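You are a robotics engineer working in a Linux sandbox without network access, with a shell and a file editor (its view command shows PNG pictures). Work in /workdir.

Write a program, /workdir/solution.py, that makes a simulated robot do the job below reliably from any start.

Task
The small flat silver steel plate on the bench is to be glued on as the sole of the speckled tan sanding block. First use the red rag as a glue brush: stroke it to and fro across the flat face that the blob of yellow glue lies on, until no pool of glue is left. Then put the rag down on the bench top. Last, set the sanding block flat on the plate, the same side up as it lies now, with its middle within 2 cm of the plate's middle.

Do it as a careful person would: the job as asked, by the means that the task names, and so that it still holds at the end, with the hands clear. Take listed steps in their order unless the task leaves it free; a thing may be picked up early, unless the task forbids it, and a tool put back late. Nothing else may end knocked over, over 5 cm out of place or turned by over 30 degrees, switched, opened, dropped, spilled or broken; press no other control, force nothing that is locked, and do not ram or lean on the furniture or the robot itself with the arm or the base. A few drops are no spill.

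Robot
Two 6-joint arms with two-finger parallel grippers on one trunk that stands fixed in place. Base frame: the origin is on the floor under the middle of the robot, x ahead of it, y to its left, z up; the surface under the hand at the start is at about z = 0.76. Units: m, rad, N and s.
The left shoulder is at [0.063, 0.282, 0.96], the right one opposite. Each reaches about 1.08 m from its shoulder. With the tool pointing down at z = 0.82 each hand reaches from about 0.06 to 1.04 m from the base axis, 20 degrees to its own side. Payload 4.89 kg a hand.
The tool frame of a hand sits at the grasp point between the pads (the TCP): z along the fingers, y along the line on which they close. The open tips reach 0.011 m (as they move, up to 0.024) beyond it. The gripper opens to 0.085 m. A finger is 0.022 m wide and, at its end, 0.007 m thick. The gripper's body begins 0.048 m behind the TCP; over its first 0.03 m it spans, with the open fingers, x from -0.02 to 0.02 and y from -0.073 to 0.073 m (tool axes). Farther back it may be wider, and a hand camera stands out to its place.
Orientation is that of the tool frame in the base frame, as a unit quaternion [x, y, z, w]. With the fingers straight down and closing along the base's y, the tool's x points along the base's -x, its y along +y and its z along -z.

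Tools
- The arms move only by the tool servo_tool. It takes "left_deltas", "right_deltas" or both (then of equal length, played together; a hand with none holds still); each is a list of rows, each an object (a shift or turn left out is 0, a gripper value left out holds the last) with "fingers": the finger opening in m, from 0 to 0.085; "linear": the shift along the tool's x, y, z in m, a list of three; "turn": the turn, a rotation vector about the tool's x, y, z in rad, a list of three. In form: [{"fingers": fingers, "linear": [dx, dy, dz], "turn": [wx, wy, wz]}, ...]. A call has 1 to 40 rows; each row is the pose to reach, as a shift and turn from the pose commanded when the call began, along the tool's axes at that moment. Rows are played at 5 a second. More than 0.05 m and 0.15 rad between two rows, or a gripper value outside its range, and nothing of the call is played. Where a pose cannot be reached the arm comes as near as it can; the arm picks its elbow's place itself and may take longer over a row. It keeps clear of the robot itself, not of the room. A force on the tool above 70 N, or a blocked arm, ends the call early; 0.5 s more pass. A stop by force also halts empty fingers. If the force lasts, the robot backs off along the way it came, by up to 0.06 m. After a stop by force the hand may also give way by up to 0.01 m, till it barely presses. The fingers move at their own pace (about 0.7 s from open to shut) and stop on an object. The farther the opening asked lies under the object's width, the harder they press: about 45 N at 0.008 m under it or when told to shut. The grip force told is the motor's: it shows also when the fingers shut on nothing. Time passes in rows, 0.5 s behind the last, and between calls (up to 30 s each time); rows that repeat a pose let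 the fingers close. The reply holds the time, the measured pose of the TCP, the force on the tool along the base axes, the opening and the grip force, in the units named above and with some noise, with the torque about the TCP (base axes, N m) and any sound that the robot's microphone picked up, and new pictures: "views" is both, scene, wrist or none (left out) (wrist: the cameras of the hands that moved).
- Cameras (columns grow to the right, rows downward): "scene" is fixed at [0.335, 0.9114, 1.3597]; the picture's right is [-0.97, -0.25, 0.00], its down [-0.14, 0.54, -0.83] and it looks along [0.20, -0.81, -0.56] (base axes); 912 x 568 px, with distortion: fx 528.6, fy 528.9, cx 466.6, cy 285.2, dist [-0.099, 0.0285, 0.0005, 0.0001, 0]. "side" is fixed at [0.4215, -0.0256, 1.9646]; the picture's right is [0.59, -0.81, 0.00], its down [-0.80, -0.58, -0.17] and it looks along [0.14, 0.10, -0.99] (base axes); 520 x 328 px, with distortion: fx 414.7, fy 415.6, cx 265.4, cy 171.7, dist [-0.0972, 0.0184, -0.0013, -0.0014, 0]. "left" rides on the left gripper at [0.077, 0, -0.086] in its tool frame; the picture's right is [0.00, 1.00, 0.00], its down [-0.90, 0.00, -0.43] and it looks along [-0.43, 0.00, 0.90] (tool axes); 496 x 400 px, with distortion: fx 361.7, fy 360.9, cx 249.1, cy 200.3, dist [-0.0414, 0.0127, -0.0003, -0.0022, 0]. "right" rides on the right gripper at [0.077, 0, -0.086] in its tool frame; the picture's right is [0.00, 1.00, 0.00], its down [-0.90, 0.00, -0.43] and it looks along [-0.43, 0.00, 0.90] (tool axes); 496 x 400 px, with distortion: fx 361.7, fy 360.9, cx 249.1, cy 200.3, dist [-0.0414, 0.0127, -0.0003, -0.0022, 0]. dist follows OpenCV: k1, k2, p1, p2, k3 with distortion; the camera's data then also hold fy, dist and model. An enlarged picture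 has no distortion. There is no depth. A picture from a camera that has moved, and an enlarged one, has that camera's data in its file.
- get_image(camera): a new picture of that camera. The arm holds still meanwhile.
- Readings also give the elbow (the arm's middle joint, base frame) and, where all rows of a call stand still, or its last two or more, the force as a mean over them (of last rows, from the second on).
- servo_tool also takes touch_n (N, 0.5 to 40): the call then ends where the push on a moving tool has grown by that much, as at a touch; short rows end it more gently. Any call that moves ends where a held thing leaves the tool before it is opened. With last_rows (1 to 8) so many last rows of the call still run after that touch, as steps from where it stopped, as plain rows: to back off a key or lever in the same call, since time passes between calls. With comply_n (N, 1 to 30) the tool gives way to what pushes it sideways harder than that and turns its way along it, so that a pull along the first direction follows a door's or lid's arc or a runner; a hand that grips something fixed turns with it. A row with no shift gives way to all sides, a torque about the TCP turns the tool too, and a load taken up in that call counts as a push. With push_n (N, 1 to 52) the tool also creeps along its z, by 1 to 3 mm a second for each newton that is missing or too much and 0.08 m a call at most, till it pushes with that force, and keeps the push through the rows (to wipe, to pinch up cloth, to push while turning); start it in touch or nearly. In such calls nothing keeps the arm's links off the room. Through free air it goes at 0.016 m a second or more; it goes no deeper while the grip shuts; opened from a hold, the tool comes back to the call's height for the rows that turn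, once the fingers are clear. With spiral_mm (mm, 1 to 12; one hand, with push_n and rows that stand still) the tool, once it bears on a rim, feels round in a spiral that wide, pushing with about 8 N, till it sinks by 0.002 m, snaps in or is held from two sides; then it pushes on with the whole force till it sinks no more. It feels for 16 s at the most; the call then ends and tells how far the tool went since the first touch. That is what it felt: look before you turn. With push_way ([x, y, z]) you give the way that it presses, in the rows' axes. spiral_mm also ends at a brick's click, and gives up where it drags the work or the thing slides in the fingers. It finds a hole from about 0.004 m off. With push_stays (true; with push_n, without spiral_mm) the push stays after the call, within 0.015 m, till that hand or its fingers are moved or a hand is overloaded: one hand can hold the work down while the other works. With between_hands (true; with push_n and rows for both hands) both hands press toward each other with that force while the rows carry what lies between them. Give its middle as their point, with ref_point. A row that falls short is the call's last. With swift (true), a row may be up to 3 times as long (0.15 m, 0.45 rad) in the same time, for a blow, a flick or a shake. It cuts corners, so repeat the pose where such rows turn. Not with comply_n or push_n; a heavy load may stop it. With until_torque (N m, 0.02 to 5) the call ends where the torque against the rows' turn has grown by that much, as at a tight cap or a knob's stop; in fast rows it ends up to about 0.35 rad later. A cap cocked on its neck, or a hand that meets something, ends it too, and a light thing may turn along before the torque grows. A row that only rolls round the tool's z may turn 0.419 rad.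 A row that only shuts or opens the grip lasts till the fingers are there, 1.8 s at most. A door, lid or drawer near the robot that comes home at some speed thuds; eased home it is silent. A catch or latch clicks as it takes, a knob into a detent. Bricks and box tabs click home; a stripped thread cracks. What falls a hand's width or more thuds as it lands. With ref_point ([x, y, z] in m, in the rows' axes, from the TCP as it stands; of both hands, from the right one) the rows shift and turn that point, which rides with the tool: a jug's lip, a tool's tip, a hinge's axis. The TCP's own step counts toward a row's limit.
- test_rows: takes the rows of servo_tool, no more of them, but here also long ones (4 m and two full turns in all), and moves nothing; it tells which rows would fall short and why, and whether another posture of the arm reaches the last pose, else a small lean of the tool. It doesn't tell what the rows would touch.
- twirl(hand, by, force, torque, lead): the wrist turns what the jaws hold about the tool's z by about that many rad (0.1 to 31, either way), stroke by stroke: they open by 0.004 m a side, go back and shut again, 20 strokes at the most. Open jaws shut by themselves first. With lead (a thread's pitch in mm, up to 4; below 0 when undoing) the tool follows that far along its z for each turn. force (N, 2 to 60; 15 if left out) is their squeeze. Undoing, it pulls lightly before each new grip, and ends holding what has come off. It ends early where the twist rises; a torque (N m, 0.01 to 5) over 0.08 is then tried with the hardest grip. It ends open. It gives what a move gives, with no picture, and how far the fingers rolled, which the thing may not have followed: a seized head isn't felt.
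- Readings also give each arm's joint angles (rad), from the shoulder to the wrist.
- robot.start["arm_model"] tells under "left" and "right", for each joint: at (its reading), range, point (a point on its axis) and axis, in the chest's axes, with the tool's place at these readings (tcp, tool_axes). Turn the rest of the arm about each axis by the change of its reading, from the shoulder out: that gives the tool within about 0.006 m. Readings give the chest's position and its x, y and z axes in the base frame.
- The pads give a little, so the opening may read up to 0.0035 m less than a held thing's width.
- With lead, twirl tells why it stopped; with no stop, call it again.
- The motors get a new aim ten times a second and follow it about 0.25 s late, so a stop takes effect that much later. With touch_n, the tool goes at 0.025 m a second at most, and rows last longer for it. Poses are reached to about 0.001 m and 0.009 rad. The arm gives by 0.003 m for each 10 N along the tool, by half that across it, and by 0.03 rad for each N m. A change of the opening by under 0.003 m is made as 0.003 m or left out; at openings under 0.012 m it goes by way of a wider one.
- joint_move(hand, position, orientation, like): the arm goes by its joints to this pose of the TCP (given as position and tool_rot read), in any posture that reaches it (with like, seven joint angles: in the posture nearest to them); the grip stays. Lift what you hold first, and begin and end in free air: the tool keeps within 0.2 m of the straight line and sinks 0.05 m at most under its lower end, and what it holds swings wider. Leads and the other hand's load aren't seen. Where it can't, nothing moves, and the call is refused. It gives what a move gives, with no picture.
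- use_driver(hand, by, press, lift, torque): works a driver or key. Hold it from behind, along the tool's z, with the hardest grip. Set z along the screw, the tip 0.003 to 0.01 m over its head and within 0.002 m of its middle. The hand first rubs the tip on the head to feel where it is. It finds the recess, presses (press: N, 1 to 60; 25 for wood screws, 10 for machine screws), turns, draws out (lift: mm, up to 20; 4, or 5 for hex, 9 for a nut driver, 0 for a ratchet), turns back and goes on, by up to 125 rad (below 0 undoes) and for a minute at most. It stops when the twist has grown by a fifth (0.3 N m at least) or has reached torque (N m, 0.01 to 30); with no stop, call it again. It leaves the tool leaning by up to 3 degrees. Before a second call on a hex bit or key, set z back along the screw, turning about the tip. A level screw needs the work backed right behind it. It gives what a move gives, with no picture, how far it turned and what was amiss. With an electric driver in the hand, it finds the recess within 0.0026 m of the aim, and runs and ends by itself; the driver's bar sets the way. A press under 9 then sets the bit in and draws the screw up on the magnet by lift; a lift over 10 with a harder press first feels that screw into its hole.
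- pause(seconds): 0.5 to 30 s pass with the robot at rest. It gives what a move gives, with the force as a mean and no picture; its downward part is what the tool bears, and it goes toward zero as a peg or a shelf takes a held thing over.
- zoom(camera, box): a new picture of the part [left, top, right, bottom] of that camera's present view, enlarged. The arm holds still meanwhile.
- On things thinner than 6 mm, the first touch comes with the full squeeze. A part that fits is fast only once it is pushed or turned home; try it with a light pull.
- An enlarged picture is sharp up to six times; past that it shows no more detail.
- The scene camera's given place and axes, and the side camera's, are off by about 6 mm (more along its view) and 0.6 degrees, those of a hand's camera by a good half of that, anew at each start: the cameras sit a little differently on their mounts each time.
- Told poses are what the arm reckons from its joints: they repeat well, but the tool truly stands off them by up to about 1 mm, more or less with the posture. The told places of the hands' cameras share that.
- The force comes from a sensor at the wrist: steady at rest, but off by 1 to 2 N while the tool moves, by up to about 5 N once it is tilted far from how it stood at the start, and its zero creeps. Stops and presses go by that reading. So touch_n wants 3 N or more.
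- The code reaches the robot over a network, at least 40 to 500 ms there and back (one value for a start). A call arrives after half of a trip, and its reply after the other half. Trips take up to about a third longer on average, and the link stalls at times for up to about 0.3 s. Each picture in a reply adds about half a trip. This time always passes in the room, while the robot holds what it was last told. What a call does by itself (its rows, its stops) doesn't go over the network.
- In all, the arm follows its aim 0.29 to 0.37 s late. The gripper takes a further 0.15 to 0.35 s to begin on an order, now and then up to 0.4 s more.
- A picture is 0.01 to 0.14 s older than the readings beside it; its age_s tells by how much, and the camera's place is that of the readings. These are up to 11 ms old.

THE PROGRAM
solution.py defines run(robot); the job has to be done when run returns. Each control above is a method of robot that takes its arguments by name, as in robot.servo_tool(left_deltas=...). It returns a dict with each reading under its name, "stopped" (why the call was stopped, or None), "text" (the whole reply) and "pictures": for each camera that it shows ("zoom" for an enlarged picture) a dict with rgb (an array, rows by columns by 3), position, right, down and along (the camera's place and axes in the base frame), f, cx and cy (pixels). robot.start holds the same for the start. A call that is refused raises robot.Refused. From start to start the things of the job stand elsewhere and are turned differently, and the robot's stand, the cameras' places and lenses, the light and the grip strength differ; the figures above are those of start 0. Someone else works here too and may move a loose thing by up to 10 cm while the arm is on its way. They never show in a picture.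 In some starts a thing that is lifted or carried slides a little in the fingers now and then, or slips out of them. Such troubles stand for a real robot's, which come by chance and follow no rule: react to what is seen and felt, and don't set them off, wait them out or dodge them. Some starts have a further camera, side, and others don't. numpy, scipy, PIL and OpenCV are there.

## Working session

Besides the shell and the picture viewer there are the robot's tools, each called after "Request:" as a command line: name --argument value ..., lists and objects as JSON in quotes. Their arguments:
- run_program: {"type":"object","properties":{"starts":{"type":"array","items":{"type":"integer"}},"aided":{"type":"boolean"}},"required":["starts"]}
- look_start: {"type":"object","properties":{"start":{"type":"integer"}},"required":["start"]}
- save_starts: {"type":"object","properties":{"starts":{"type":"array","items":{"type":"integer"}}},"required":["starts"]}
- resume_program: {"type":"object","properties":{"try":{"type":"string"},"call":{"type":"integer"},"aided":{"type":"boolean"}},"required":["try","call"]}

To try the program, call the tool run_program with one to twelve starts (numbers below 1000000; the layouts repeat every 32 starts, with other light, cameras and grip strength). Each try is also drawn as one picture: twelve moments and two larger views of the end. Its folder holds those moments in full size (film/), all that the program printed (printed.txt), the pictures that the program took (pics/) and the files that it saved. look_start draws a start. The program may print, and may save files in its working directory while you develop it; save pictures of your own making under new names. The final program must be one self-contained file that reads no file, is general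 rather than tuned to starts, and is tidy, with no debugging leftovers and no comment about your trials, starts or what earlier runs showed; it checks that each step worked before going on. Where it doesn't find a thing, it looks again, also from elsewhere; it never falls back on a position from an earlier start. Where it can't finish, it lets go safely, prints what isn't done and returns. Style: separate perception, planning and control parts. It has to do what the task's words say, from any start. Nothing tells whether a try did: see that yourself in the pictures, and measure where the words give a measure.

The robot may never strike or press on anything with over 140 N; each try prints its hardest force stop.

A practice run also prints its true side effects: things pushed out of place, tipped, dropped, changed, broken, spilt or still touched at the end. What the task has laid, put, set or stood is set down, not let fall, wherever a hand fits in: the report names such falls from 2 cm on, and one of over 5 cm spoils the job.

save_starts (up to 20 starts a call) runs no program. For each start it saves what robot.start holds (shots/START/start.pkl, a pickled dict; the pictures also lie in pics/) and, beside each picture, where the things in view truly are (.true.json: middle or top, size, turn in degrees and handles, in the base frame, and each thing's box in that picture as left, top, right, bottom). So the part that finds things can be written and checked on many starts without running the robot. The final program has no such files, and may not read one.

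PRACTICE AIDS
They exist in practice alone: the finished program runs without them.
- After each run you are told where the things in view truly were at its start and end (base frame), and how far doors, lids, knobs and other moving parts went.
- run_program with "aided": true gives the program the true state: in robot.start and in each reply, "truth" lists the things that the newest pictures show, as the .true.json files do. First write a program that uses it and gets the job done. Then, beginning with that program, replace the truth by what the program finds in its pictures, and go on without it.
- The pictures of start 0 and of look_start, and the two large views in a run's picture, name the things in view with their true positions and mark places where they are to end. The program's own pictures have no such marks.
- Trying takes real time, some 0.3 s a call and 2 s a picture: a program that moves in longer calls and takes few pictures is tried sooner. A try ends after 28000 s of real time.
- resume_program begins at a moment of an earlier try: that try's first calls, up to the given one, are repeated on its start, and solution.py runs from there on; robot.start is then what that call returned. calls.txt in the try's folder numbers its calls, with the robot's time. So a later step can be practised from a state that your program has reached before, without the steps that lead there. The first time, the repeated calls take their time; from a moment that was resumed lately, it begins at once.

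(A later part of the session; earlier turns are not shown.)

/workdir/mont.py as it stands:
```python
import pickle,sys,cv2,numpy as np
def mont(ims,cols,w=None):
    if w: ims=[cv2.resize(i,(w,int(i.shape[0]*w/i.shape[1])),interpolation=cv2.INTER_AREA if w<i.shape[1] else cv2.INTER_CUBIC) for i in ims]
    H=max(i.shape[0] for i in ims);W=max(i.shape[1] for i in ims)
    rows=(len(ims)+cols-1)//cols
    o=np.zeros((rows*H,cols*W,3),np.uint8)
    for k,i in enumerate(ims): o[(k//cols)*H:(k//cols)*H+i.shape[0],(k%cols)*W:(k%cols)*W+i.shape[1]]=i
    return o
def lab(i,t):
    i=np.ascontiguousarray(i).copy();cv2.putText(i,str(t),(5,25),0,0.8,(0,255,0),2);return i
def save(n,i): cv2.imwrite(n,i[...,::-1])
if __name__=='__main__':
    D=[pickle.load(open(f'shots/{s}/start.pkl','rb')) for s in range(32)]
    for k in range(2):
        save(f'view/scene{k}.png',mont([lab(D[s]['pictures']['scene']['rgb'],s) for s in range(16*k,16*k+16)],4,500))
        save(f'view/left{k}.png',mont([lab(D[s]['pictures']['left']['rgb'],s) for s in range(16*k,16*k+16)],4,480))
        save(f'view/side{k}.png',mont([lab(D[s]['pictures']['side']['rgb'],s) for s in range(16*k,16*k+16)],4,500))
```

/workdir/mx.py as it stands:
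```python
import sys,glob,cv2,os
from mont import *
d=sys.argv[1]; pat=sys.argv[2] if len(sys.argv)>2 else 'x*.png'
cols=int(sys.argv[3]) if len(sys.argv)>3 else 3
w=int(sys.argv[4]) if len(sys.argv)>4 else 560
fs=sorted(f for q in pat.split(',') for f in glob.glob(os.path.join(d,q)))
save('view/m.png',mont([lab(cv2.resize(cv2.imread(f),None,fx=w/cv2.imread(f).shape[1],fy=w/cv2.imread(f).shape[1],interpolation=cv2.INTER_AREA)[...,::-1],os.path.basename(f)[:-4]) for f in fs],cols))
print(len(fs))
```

Request:
run_program --starts '[3,20,22,27]' --aided true

```text
start 3: the program ran to its end; ended at 162 s after 69 calls; force stops 0; side effects: none; picture: runs/009_start3/film.png
truly, at the start (base frame, m): shop rag middle [0.563, -0.082, 0.763], its own corners [[0.465, 0.011, 0.763], [0.469, -0.175, 0.763], [0.655, -0.172, 0.765], [0.651, 0.013, 0.763]], 100% lying open; steel bench top top [0.785, 0.13, 0.76], turned -90.0 degrees; sanding block middle [0.47, 0.445, 0.775], turned -90.0 degrees; steel plate middle [0.598, 0.192, 0.764], turned -140.0 degrees; cross-peen hammer middle [0.756, -0.108, 0.776], turned -93.0 degrees; flat bar middle [0.712, 0.35, 0.765], turned -89.0 degrees; square bar middle [0.765, 0.36, 0.767], turned -91.0 degrees; wire brush middle [0.855, -0.12, 0.78], turned -88.0 degrees; spring steel strip middle [0.822, 0.34, 0.764], turned -90.0 degrees; hand file middle [0.915, -0.128, 0.769], turned -91.0 degrees; pipe wrench middle [0.928, 0.365, 0.773], turned -90.0 degrees; steel lid middle [0.505, 0.875, 1.113], turned -90.0 degrees
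truly, at the end (base frame, m): shop rag middle [0.562, -0.112, 0.776], its own corners [[0.489, -0.06, 0.763], [0.5, -0.166, 0.763], [0.645, -0.104, 0.763], [0.61, -0.056, 0.764]], 40% lying open; steel bench top top [0.785, 0.13, 0.76], turned -90.0 degrees; sanding block middle [0.597, 0.191, 0.783], turned -141.0 degrees; steel plate middle [0.598, 0.192, 0.764], turned -140.0 degrees; flat bar middle [0.712, 0.35, 0.765], turned -89.0 degrees; cross-peen hammer middle [0.756, -0.108, 0.776], turned -93.0 degrees; square bar middle [0.765, 0.36, 0.767], turned -91.0 degrees; spring steel strip middle [0.822, 0.34, 0.764], turned -90.0 degrees; wrench jaw middle [0.938, 0.182, 0.777], slid to -0.0 (shut -0.012, open 0.03); pipe wrench middle [0.928, 0.365, 0.773], turned -90.0 degrees; wrench nut middle [0.953, 0.235, 0.777], turned to -0.0 degrees (shut -1080.0, open 2700.0); wire brush middle [0.855, -0.12, 0.78], turned -88.0 degrees; box jaw tongs middle [1.021, 0.233, 0.77], turned -90.0 degrees; hand file middle [0.915, -0.128, 0.769], turned -91.0 degrees
truly, parts that move: right bench drawer slides from 0 (shut) to 330 (open) mm: 0 at the start, 0 to 0 on the way, 0 at the end; wrench jaw slides from -12 (shut) to 30 (open) mm: -0 at the start, -0 to -0 on the way, -0 at the end; wrench nut turns from -1080 (shut) to 2700 (open) degrees: -0 at the start, -0 to -0 on the way, -0 at the end; box jaw tongs rein turns from -7 (shut) to 28 (open) degrees: -0.1 at the start, -0.1 to -0.1 on the way, -0.1 at the end; left bench drawer slides from 0 (shut) to 330 (open) mm: 0 at the start, 0 to 0 on the way, 0 at the end
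held Place(xy=array([0.6137, 0.1991]), yaw=np.float64(0.7031775827040971)) Place(xy=array([0.6031, 0.1938]), yaw=np.float64(0.6966860765902307))
placed Place(xy=array([0.6017, 0.1923]), yaw=np.float64(0.6986406181515434)) Place(xy=array([0.6031, 0.1938]), yaw=np.float64(0.6966860765902307))
Done.

start 20: the program ran to its end; ended at 157 s after 76 calls; force stops 0; side effects: none; picture: runs/009_start20/film.png
truly, at the start (base frame, m): shop rag middle [0.613, -0.032, 0.763], its own corners [[0.515, 0.061, 0.763], [0.519, -0.125, 0.763], [0.705, -0.122, 0.765], [0.701, 0.063, 0.763]], 100% lying open; steel bench top top [0.835, 0.18, 0.76], turned -90.0 degrees; sanding block middle [0.649, 0.373, 0.775], turned -90.0 degrees; steel plate middle [0.63, 0.25, 0.764], turned -90.0 degrees; flat bar middle [0.762, 0.4, 0.765], turned -89.0 degrees; square bar middle [0.815, 0.41, 0.767], turned -91.0 degrees; wire brush middle [0.905, -0.07, 0.78], turned -88.0 degrees; cross-peen hammer middle [0.806, -0.058, 0.776], turned -93.0 degrees; right bench drawer middle [0.628, -0.07, 0.644], slid to 0.0 (shut 0.0, open 0.33); spring steel strip middle [0.872, 0.39, 0.764], turned -90.0 degrees
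truly, at the end (base frame, m): shop rag middle [0.606, -0.047, 0.774], its own corners [[0.529, -0.028, 0.762], [0.528, -0.085, 0.763], [0.696, -0.044, 0.763], [0.663, 0.012, 0.764]], 43% lying open; steel bench top top [0.835, 0.18, 0.76], turned -90.0 degrees; sanding block middle [0.63, 0.248, 0.783], turned -91.0 degrees; steel plate middle [0.63, 0.25, 0.764], turned -90.0 degrees; flat bar middle [0.762, 0.4, 0.765], turned -89.0 degrees; square bar middle [0.815, 0.41, 0.767], turned -91.0 degrees; cross-peen hammer middle [0.806, -0.058, 0.776], turned -93.0 degrees; spring steel strip middle [0.872, 0.39, 0.764], turned -90.0 degrees; wrench jaw middle [0.988, 0.232, 0.777], slid to -0.0 (shut -0.012, open 0.03); pipe wrench middle [0.978, 0.415, 0.773], turned -90.0 degrees; wrench nut middle [1.003, 0.285, 0.777], turned to -0.0 degrees (shut -1080.0, open 2700.0); wire brush middle [0.905, -0.07, 0.78], turned -88.0 degrees
truly, parts that move: right bench drawer slides from 0 (shut) to 330 (open) mm: 0 at the start, 0 to 0 on the way, 0 at the end; wrench jaw slides from -12 (shut) to 30 (open) mm: -0 at the start, -0 to -0 on the way, -0 at the end; wrench nut turns from -1080 (shut) to 2700 (open) degrees: -0 at the start, -0 to -0 on the way, -0 at the end; left bench drawer slides from 0 (shut) to 330 (open) mm: 0 at the start, 0 to 0 on the way, 0 at the end; box jaw tongs rein turns from -7 (shut) to 28 (open) degrees: -0.1 at the start, -0.1 to -0.1 on the way, -0.1 at the end
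held Place(xy=array([0.6265, 0.233 ]), yaw=np.float64(-1.560189155508195)) Place(xy=array([0.6287, 0.2396]), yaw=np.float64(1.5635538720789706))
placed Place(xy=array([0.6292, 0.2389]), yaw=np.float64(1.5407105310171723)) Place(xy=array([0.6287, 0.2396]), yaw=np.float64(1.5635538720789706))
Done.

start 22: the program ran to its end; ended at 85 s after 47 calls; force stops 0; side effects: rag is still touched; picture: runs/009_start22/film.png
truly, at the start (base frame, m): shop rag middle [0.663, -0.032, 0.763], its own corners [[0.565, 0.061, 0.763], [0.569, -0.125, 0.763], [0.755, -0.122, 0.765], [0.751, 0.063, 0.763]], 100% lying open; steel bench top top [0.885, 0.18, 0.76], turned -90.0 degrees; sanding block middle [0.558, 0.546, 0.775], turned -90.0 degrees; steel plate middle [0.68, 0.25, 0.764], turned -90.0 degrees; right bench drawer middle [0.678, -0.07, 0.644], slid to 0.0 (shut 0.0, open 0.33); flat bar middle [0.812, 0.4, 0.765], turned -89.0 degrees; cross-peen hammer middle [0.856, -0.058, 0.776], turned -93.0 degrees
truly, at the end (base frame, m): shop rag middle [0.687, 0.237, 0.792], its own corners [[0.603, 0.209, 0.768], [0.677, 0.17, 0.763], [0.773, 0.247, 0.764], [0.716, 0.287, 0.771]], 36% lying open; steel bench top top [0.885, 0.18, 0.76], turned -90.0 degrees; sanding block middle [0.558, 0.546, 0.775], turned -90.0 degrees; steel plate middle [0.68, 0.25, 0.764], turned -90.0 degrees; flat bar middle [0.812, 0.4, 0.765], turned -89.0 degrees; square bar middle [0.865, 0.41, 0.767], turned -91.0 degrees; cross-peen hammer middle [0.856, -0.058, 0.776], turned -93.0 degrees; spring steel strip middle [0.922, 0.39, 0.764], turned -90.0 degrees; steel lid middle [0.605, 0.925, 1.113], turned -90.0 degrees; wrench jaw middle [1.038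, 0.232, 0.777], slid to -0.0 (shut -0.012, open 0.03); oil quench can middle [0.605, 0.925, 0.93], turned -80.0 degrees; pipe wrench middle [1.028, 0.415, 0.773], turned -90.0 degrees; wrench nut middle [1.053, 0.285, 0.777], turned to -0.0 degrees (shut -1080.0, open 2700.0); right bench drawer middle [0.678, -0.07, 0.644], slid to 0.0 (shut 0.0, open 0.33); box jaw tongs middle [1.121, 0.283, 0.77], turned -90.0 degrees; hand file middle [1.015, -0.078, 0.769], turned -91.0 degrees
truly, parts that move: right bench drawer slides from 0 (shut) to 330 (open) mm: 0 at the start, 0 to 0 on the way, 0 at the end; wrench jaw slides from -12 (shut) to 30 (open) mm: -0 at the start, -0 to -0 on the way, -0 at the end; wrench nut turns from -1080 (shut) to 2700 (open) degrees: -0 at the start, -0 to -0 on the way, -0 at the end; left bench drawer slides from 0 (shut) to 330 (open) mm: 0 at the start, 0 to 0 on the way, 0 at the end
Not done: the plate cannot be seen.

start 27: the program ran to its end; ended at 189 s after 83 calls; force stops 0; side effects: none; picture: runs/009_start27/film.png
truly, at the start (base frame, m): shop rag middle [0.613, -0.132, 0.763], its own corners [[0.515, -0.039, 0.763], [0.519, -0.225, 0.763], [0.705, -0.222, 0.765], [0.701, -0.037, 0.763]], 100% lying open; steel bench top top [0.835, 0.08, 0.76], turned -90.0 degrees; sanding block middle [0.519, 0.189, 0.775], turned -90.0 degrees; steel plate middle [0.63, 0.15, 0.764], turned -90.0 degrees; flat bar middle [0.762, 0.3, 0.765], turned -89.0 degrees; square bar middle [0.815, 0.31, 0.767], turned -91.0 degrees; right bench drawer middle [0.628, -0.17, 0.644], slid to 0.0 (shut 0.0, open 0.33); cross-peen hammer middle [0.806, -0.158, 0.776], turned -93.0 degrees; spring steel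 strip middle [0.872, 0.29, 0.764], turned -90.0 degrees; wire brush middle [0.905, -0.17, 0.78], turned -88.0 degrees
truly, at the end (base frame, m): shop rag middle [0.609, -0.167, 0.776], its own corners [[0.545, -0.116, 0.763], [0.543, -0.204, 0.763], [0.699, -0.19, 0.764], [0.679, -0.145, 0.763]], 39% lying open; steel bench top top [0.835, 0.08, 0.76], turned -90.0 degrees; sanding block middle [0.631, 0.149, 0.783], turned -90.0 degrees; steel plate middle [0.63, 0.15, 0.764], turned -90.0 degrees; flat bar middle [0.762, 0.3, 0.765], turned -89.0 degrees; square bar middle [0.815, 0.31, 0.767], turned -91.0 degrees; cross-peen hammer middle [0.806, -0.158, 0.776], turned -93.0 degrees; spring steel strip middle [0.872, 0.29, 0.764], turned -90.0 degrees; pipe wrench middle [0.978, 0.315, 0.773], turned -90.0 degrees; wrench jaw middle [0.988, 0.132, 0.777], slid to -0.0 (shut -0.012, open 0.03); wrench nut middle [1.003, 0.185, 0.777], turned to -0.0 degrees (shut -1080.0, open 2700.0); right bench drawer middle [0.628, -0.17, 0.644], slid to 0.0 (shut 0.0, open 0.33); wire brush middle [0.905, -0.17, 0.78], turned -88.0 degrees
truly, parts that move: right bench drawer slides from 0 (shut) to 330 (open) mm: 0 at the start, 0 to 0 on the way, 0 at the end; wrench jaw slides from -12 (shut) to 30 (open) mm: -0 at the start, -0 to -0 on the way, -0 at the end; wrench nut turns from -1080 (shut) to 2700 (open) degrees: -0 at the start, -0 to -0 on the way, -0 at the end; left bench drawer slides from 0 (shut) to 330 (open) mm: 0 at the start, 0 to 0 on the way, 0 at the end
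held Place(xy=array([0.6261, 0.1385]), yaw=np.float64(-1.5648466177434894)) Place(xy=array([0.6286, 0.1471]), yaw=np.float64(-1.5689843914686525))
placed Place(xy=array([0.6292, 0.1451]), yaw=np.float64(1.5662460088210084)) Place(xy=array([0.6286, 0.1471]), yaw=np.float64(-1.5689843914686525))
Done.
```

```bash
cd /workdir; cut -c1-230 runs/009_start22/log.txt; cat > mg.py <<'E'
import sys,glob,cv2,os
from mont import *
ds=sorted(d for q in sys.argv[1:] for d in glob.glob('runs/'+q))
rows=[sorted(glob.glob(d+'/g*.png')) for d in ds]; n=max(map(len,rows))
ims=[]
for d,r in zip(ds,rows):
    ims+=[lab(cv2.imread(f)[...,::-1],d.split('start')[1] if i==0 else '') for i,f in enumerate(r)]+[np.zeros((221,301,3),np.uint8)]*(n-len(r))
save('view/m.png',mont(ims,n,min(260,1900//n)))
E
python3 mg.py '009*'
```

```text
1 t=2.7 left move<travel<look_down_on<survey p=[0.5297, 0.4006, 1.1503] F=[-0.1, -0.1, 0.2] op=0.0853 g=0.1  
2 get_image left look<look_down_on<survey
   plate Place(xy=array([0.673 , 0.2466]), yaw=np.float64(1.561665645276491)) like 1.0 glue [(1383, [-0.0, -1.0])]
3 t=5.5 right move<travel<look_down_on<survey p=[0.5303, -0.0997, 1.1499] F=[0.3, -0.4, 0.6] op=0.0853 g=0.1  
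4 get_image right look<look_down_on<survey
5 t=6.9 right move<rise<pick_up_rag<spread_glue p=[0.5303, -0.0997, 1.1499] F=[0.5, -0.2, 0.6] op=0.0853 g=0.1  
6 t=9.6 right move<travel<pick_up_rag<spread_glue p=[0.6092, -0.0295, 1.0] F=[0.6, 0.1, -0.3] op=0.0853 g=0.0  
7 get_image right look<pick_up_rag<spread_glue
8 t=12.3 right move<travel<pick_up_rag<spread_glue p=[0.6589, -0.0297, 0.825] F=[0.4, -0.6, 0.2] op=0.0601 g=0.0  
9 get_image right look<pick_up_rag<spread_glue
10 t=15.8 right touch_down<pick_up_rag<spread_glue p=[0.6591, -0.0296, 0.7825] F=[0.2, -0.7, 2.6] op=0.0605 g=0.3 stopped in row 14 (right hand): TOUCH's li 
11 t=19.1 right grip<pick_up_rag<spread_glue p=[0.6596, -0.0299, 0.7873] F=[1.6, -0.9, 7.4] op=0.0077 g=20.0  
12 t=21.6 right move<rise<pick_up_rag<spread_glue p=[0.6594, -0.0294, 0.907] F=[0.6, -1.3, -0.2] op=0.0071 g=19.3  
13 t=24.1 right move<travel<carry_rag<spread_glue p=[0.6728, 0.116, 0.9099] F=[0.8, -0.3, -0.1] op=0.0071 g=19.1  
14 t=26.9 left move<travel<watch<inspect_plate p=[0.6231, 0.5163, 1.0503] F=[0.2, -0.9, 0.5] op=0.0853 g=0.0  
15 get_image left look<watch<inspect_plate<spread_glue
16 zoom left watch<inspect_plate<spread_glue
   plate Place(xy=array([0.6749, 0.2456]), yaw=np.float64(1.5587922882058938)) like 0.99 glue [(1369, [-1.0, -1.0])]
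17 t=29.5 right move<travel<stroke<spread_glue p=[0.6754, 0.1991, 0.9106] F=[-0.1, -0.3, 0.0] op=0.0071 g=19.2  
18 t=32.4 right move<stroke<spread_glue p=[0.675, 0.1996, 0.822] F=[0.1, 0.1, 0.0] op=0.0071 g=19.0  
19 t=34.5 right touch_down<stroke<spread_glue p=[0.6751, 0.1996, 0.8032] F=[0.9, -0.1, 2.9] op=0.0071 g=19.1 stopped in row 7 (right hand): TOUCH's lin 
20 t=40.0 right rub<stroke<spread_glue p=[0.6744, 0.2372, 0.8025] F=[0.8, -1.1, 3.9] op=0.0077 g=19.2  
21 t=42.7 right move<rise<stroke<spread_glue p=[0.6744, 0.237, 0.9079] F=[0.1, -0.3, -0.7] op=0.0071 g=19.2  
22 t=45.0 right move<travel<carry_rag<spread_glue p=[0.6753, 0.115, 0.9104] F=[0.5, -0.5, -0.5] op=0.0071 g=19.6  
23 zoom left watch<inspect_plate<spread_glue
   plate Place(xy=array([0.6749, 0.2457]), yaw=np.float64(1.5599529879665042)) like 0.91 glue [(499, [2.0, 17.0])]
24 t=47.4 right move<travel<stroke<spread_glue p=[0.657, 0.2076, 0.9095] F=[0.1, 0.1, -0.1] op=0.0071 g=19.9  
25 t=50.3 right move<stroke<spread_glue p=[0.6573, 0.2084, 0.8225] F=[0.7, -0.2, 0.3] op=0.0071 g=18.9  
26 t=52.4 right touch_down<stroke<spread_glue p=[0.6575, 0.2086, 0.8041] F=[0.6, 0.1, 1.8] op=0.0071 g=19.1 stopped in row 7 (right hand): TOUCH's lin 
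27 t=56.9 right rub<stroke<spread_glue p=[0.6755, 0.2482, 0.8026] F=[-0.7, -1.2, 4.1] op=0.0077 g=19.6  
28 t=59.7 right move<rise<stroke<spread_glue p=[0.6735, 0.2467, 0.9073] F=[0.0, -0.5, -0.8] op=0.0071 g=19.1  
29 t=62.0 right move<travel<carry_rag<spread_glue p=[0.6771, 0.1169, 0.9105] F=[0.3, -0.2, -0.2] op=0.0071 g=19.3  
30 zoom left watch<inspect_plate<spread_glue
   plate Place(xy=array([0.6749, 0.2456]), yaw=np.float64(1.5601139322622228)) like 0.95 glue [(13, [38.0, 2.0])]
31 t=64.4 right move<travel<stroke<spread_glue p=[0.6744, 0.2061, 0.91] F=[0.1, -0.3, -0.6] op=0.0077 g=19.5  
32 t=67.3 right move<stroke<spread_glue p=[0.6746, 0.2053, 0.8225] F=[-0.1, -0.8, -0.5] op=0.0071 g=19.1  
33 t=69.3 right touch_down<stroke<spread_glue p=[0.6756, 0.2057, 0.8048] F=[0.6, -0.1, 1.7] op=0.0071 g=19.5 stopped in row 7 (right hand): TOUCH's lin 
34 t=72.0 right rub<stroke<spread_glue p=[0.6731, 0.2703, 0.8038] F=[1.0, -0.9, 2.3] op=0.0077 g=19.5  ['right hand out of reach, approached as far as the arm can: row 10 (row 10: joint 3 at its end (1 is at the shoulder); short b
35 t=75.7 right rub<stroke<spread_glue p=[0.6906, 0.2523, 0.8032] F=[1.6, -1.7, 3.9] op=0.0077 g=19.6  ['right hand out of reach, approached as far as the arm can: row 15 (row 15: joint 3 at its end (1 is at the shoulder); short b
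36 t=77.0 right move<rise<stroke<spread_glue p=[0.6899, 0.2521, 0.8144] F=[-0.2, -0.9, -0.1] op=0.0077 g=18.9  ['right hand out of reach, approached as far as the arm can: row 3 (row 3: joint 3 at its end (1 is at the shoulder); s
37 t=78.3 right move<travel<carry_rag<spread_glue p=[0.688, 0.2509, 0.8407] F=[-0.1, -0.3, -0.7] op=0.0071 g=19.3  ['right hand out of reach, approached as far as the arm can: row 3 (row 3: joint 3 at its end (1 is at the shoulder
38 zoom left watch<inspect_plate<spread_glue
39 t=80.1 left move<travel<watch<inspect_plate p=[0.6946, 0.5157, 1.0499] F=[0.5, -1.1, 0.0] op=0.0853 g=0.1  
40 get_image left look<watch<inspect_plate<spread_glue
41 zoom left watch<inspect_plate<spread_glue
42 t=82.4 left move<travel<watch<inspect_plate p=[0.5549, 0.5152, 1.05] F=[0.9, -0.6, -0.1] op=0.0853 g=0.0  
43 get_image left look<watch<inspect_plate<spread_glue
44 zoom left watch<inspect_plate<spread_glue
45 t=84.5 left move<travel<watch<inspect_plate p=[0.6256, 0.5949, 1.0495] F=[0.3, -1.2, -0.2] op=0.0853 g=0.0  
46 get_image left look<watch<inspect_plate<spread_glue
47 zoom left watch<inspect_plate<spread_glue
```

View /workdir/view/m.png

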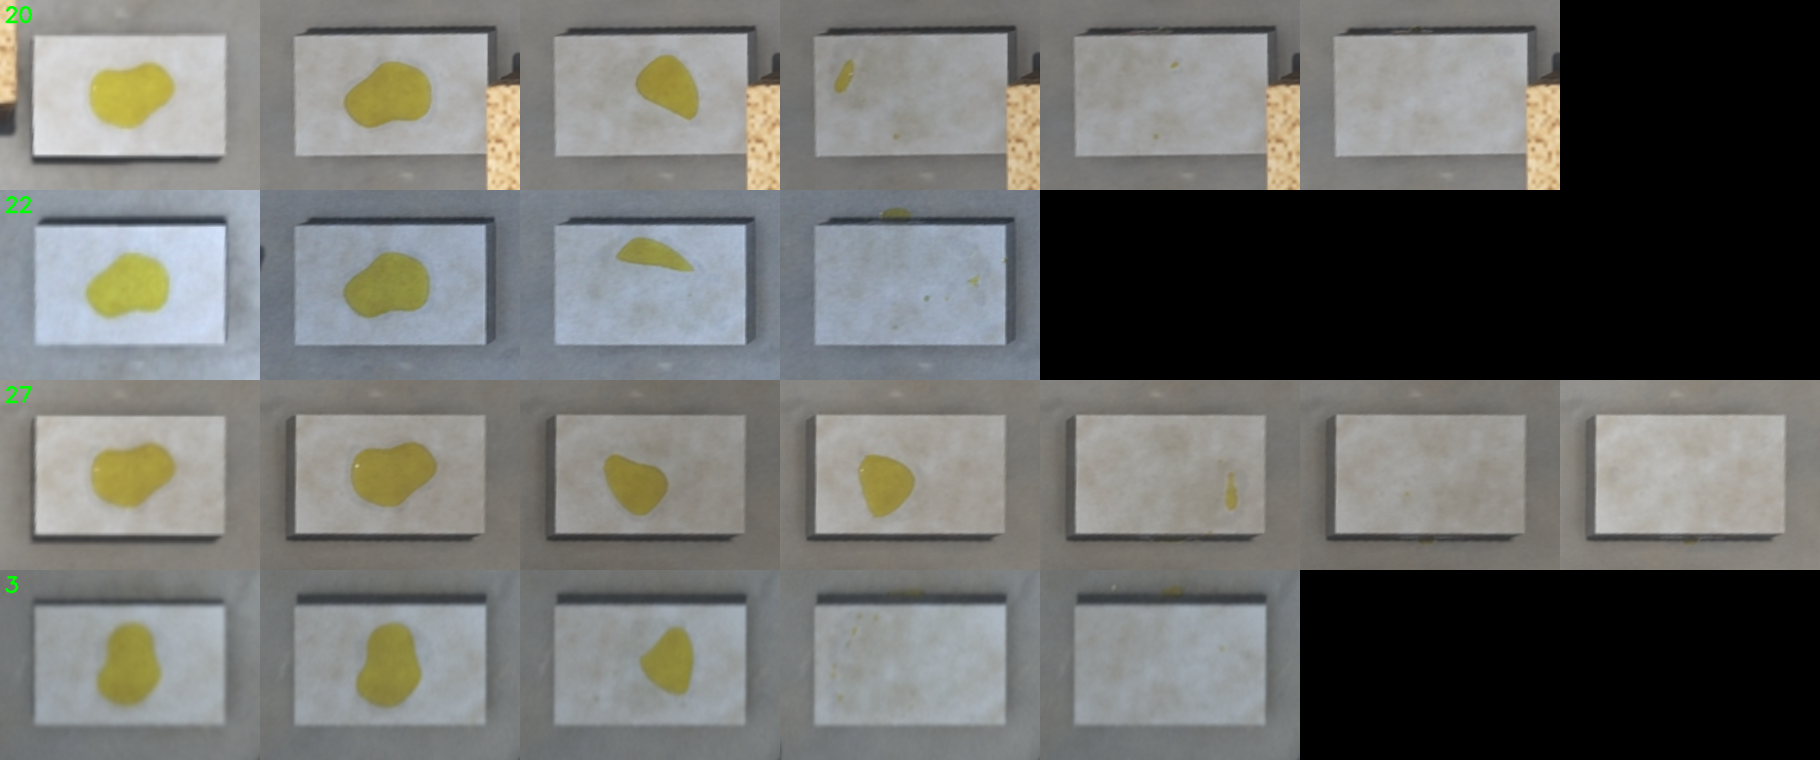

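```bash
cd /workdir; tail -32 runs/009_start3/log.txt | cut -c1-170; ls runs/009_start3/c*png | tail -11; python3 mx.py runs/009_start3 'c04[5-9]*png,c05*png,c06*png' 5 380
```

```text
   plate Place(xy=array([0.5925, 0.1896]), yaw=np.float64(0.6965011504027392)) like 1.0 glue []
39 t=107.9 right move<travel<carry_rag<put_rag_down p=[0.5667, -0.0799, 0.9099] F=[0.4, 0.3, -0.4] op=0.0044 g=37.7  
40 t=111.0 right move<put_rag_down p=[0.5671, -0.0801, 0.8191] F=[0.4, 0.2, 0.4] op=0.0044 g=38.0  
41 t=113.4 right touch_down<put_rag_down p=[0.5676, -0.0798, 0.7989] F=[0.7, -0.5, 1.4] op=0.0044 g=37.7 stopped in row 8 (right hand): TOUCH's lin 
42 t=115.7 right release<put_rag_down p=[0.5667, -0.0799, 0.7989] F=[0.3, -0.5, -0.1] op=0.0504 g=0.2  
43 t=118.6 right move<rise<put_rag_down p=[0.5667, -0.0803, 0.9093] F=[0.0, -0.7, -0.4] op=0.0852 g=0.1  
44 t=122.0 right move<travel<look_down_on<search p=[0.4859, -0.08, 1.1501] F=[1.1, -0.3, -0.5] op=0.0852 g=0.0  
45 get_image right look<look_down_on<search<put_rag_down
46 t=125.0 right move<travel<watch<set_block p=[0.5421, -0.0806, 1.0506] F=[-0.1, -0.2, 2.3] op=0.0852 g=0.1  
47 get_image right look<watch<set_block
48 zoom right watch<set_block
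49 t=127.3 left move<rise<pick_up_block<set_block p=[0.542, 0.4601, 1.0501] F=[-0.4, -0.9, 0.9] op=0.0852 g=0.1  
50 t=132.4 left move<travel<pick_up_block<set_block p=[0.4641, 0.4411, 0.9102] F=[0.0, -0.3, 0.5] op=0.0852 g=0.1  
51 get_image left look<pick_up_block<set_block
52 t=134.6 left move<travel<pick_up_block<set_block p=[0.4717, 0.4418, 0.8346] F=[-0.6, 0.0, 0.1] op=0.0852 g=0.0  
53 get_image left look<pick_up_block<set_block
54 t=136.7 left move<pick_up_block<set_block p=[0.472, 0.4418, 0.8155] F=[0.1, -0.2, -0.1] op=0.0852 g=0.0  
55 t=138.8 left touch_down<pick_up_block<set_block p=[0.4725, 0.4418, 0.7903] F=[-0.3, 0.1, 0.3] op=0.0852 g=0.1  
56 t=141.5 left grip<pick_up_block<set_block p=[0.4724, 0.4416, 0.7896] F=[-0.8, -0.5, 1.4] op=0.062 g=38.0  
57 t=143.4 left move<rise<pick_up_block<set_block p=[0.4723, 0.4416, 0.8163] F=[-0.3, -0.4, -0.5] op=0.062 g=37.7  
58 t=146.5 left move<put_block_on_plate<set_block p=[0.536, 0.3065, 0.8158] F=[-0.5, -0.1, -0.5] op=0.062 g=37.3  
59 zoom right watch<inspect_plate<put_block_on_plate<set_block
60 t=150.4 left move<put_block_on_plate<set_block p=[0.6038, 0.1937, 0.8165] F=[-0.5, -0.5, -0.4] op=0.062 g=37.7  
61 get_image left look<put_block_on_plate<set_block
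62 zoom right watch<put_block_on_plate<set_block
63 t=152.9 left move<put_block_on_plate<set_block p=[0.5935, 0.189, 0.8109] F=[0.3, -0.4, -0.4] op=0.062 g=37.6  
64 t=155.3 left touch_down<put_block_on_plate<set_block p=[0.5934, 0.1889, 0.7977] F=[-0.2, 0.2, 0.7] op=0.062 g=37.8 stopped in row 8 (left hand): TOUCH's line 
65 zoom right watch<put_block_on_plate<set_block
66 t=158.1 left release<put_block_on_plate<set_block p=[0.5933, 0.1889, 0.7977] F=[-0.1, 0.1, 0.3] op=0.0852 g=0.1  
67 t=160.8 left move<rise<put_block_on_plate<set_block p=[0.5931, 0.1891, 0.9097] F=[-0.5, -0.4, 0.2] op=0.0852 g=0.1  
68 get_image left look<put_block_on_plate<set_block
69 zoom right watch<block_is_on_plate<set_block
runs/009_start3/c045_look_down_on_search.png
runs/009_start3/c047_watch_set_block.png
runs/009_start3/c048_set_block_.png
runs/009_start3/c051_pick_up_block_set_block.png
runs/009_start3/c053_pick_up_block_set_block.png
runs/009_start3/c059_inspect_plate_put_block_on_plate.png
runs/009_start3/c061_put_block_on_plate_set_block.png
runs/009_start3/c062_put_block_on_plate_set_block.png
runs/009_start3/c065_put_block_on_plate_set_block.png
runs/009_start3/c068_put_block_on_plate_set_block.png
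runs/009_start3/c069_block_is_on_plate_set_block.png
11
```

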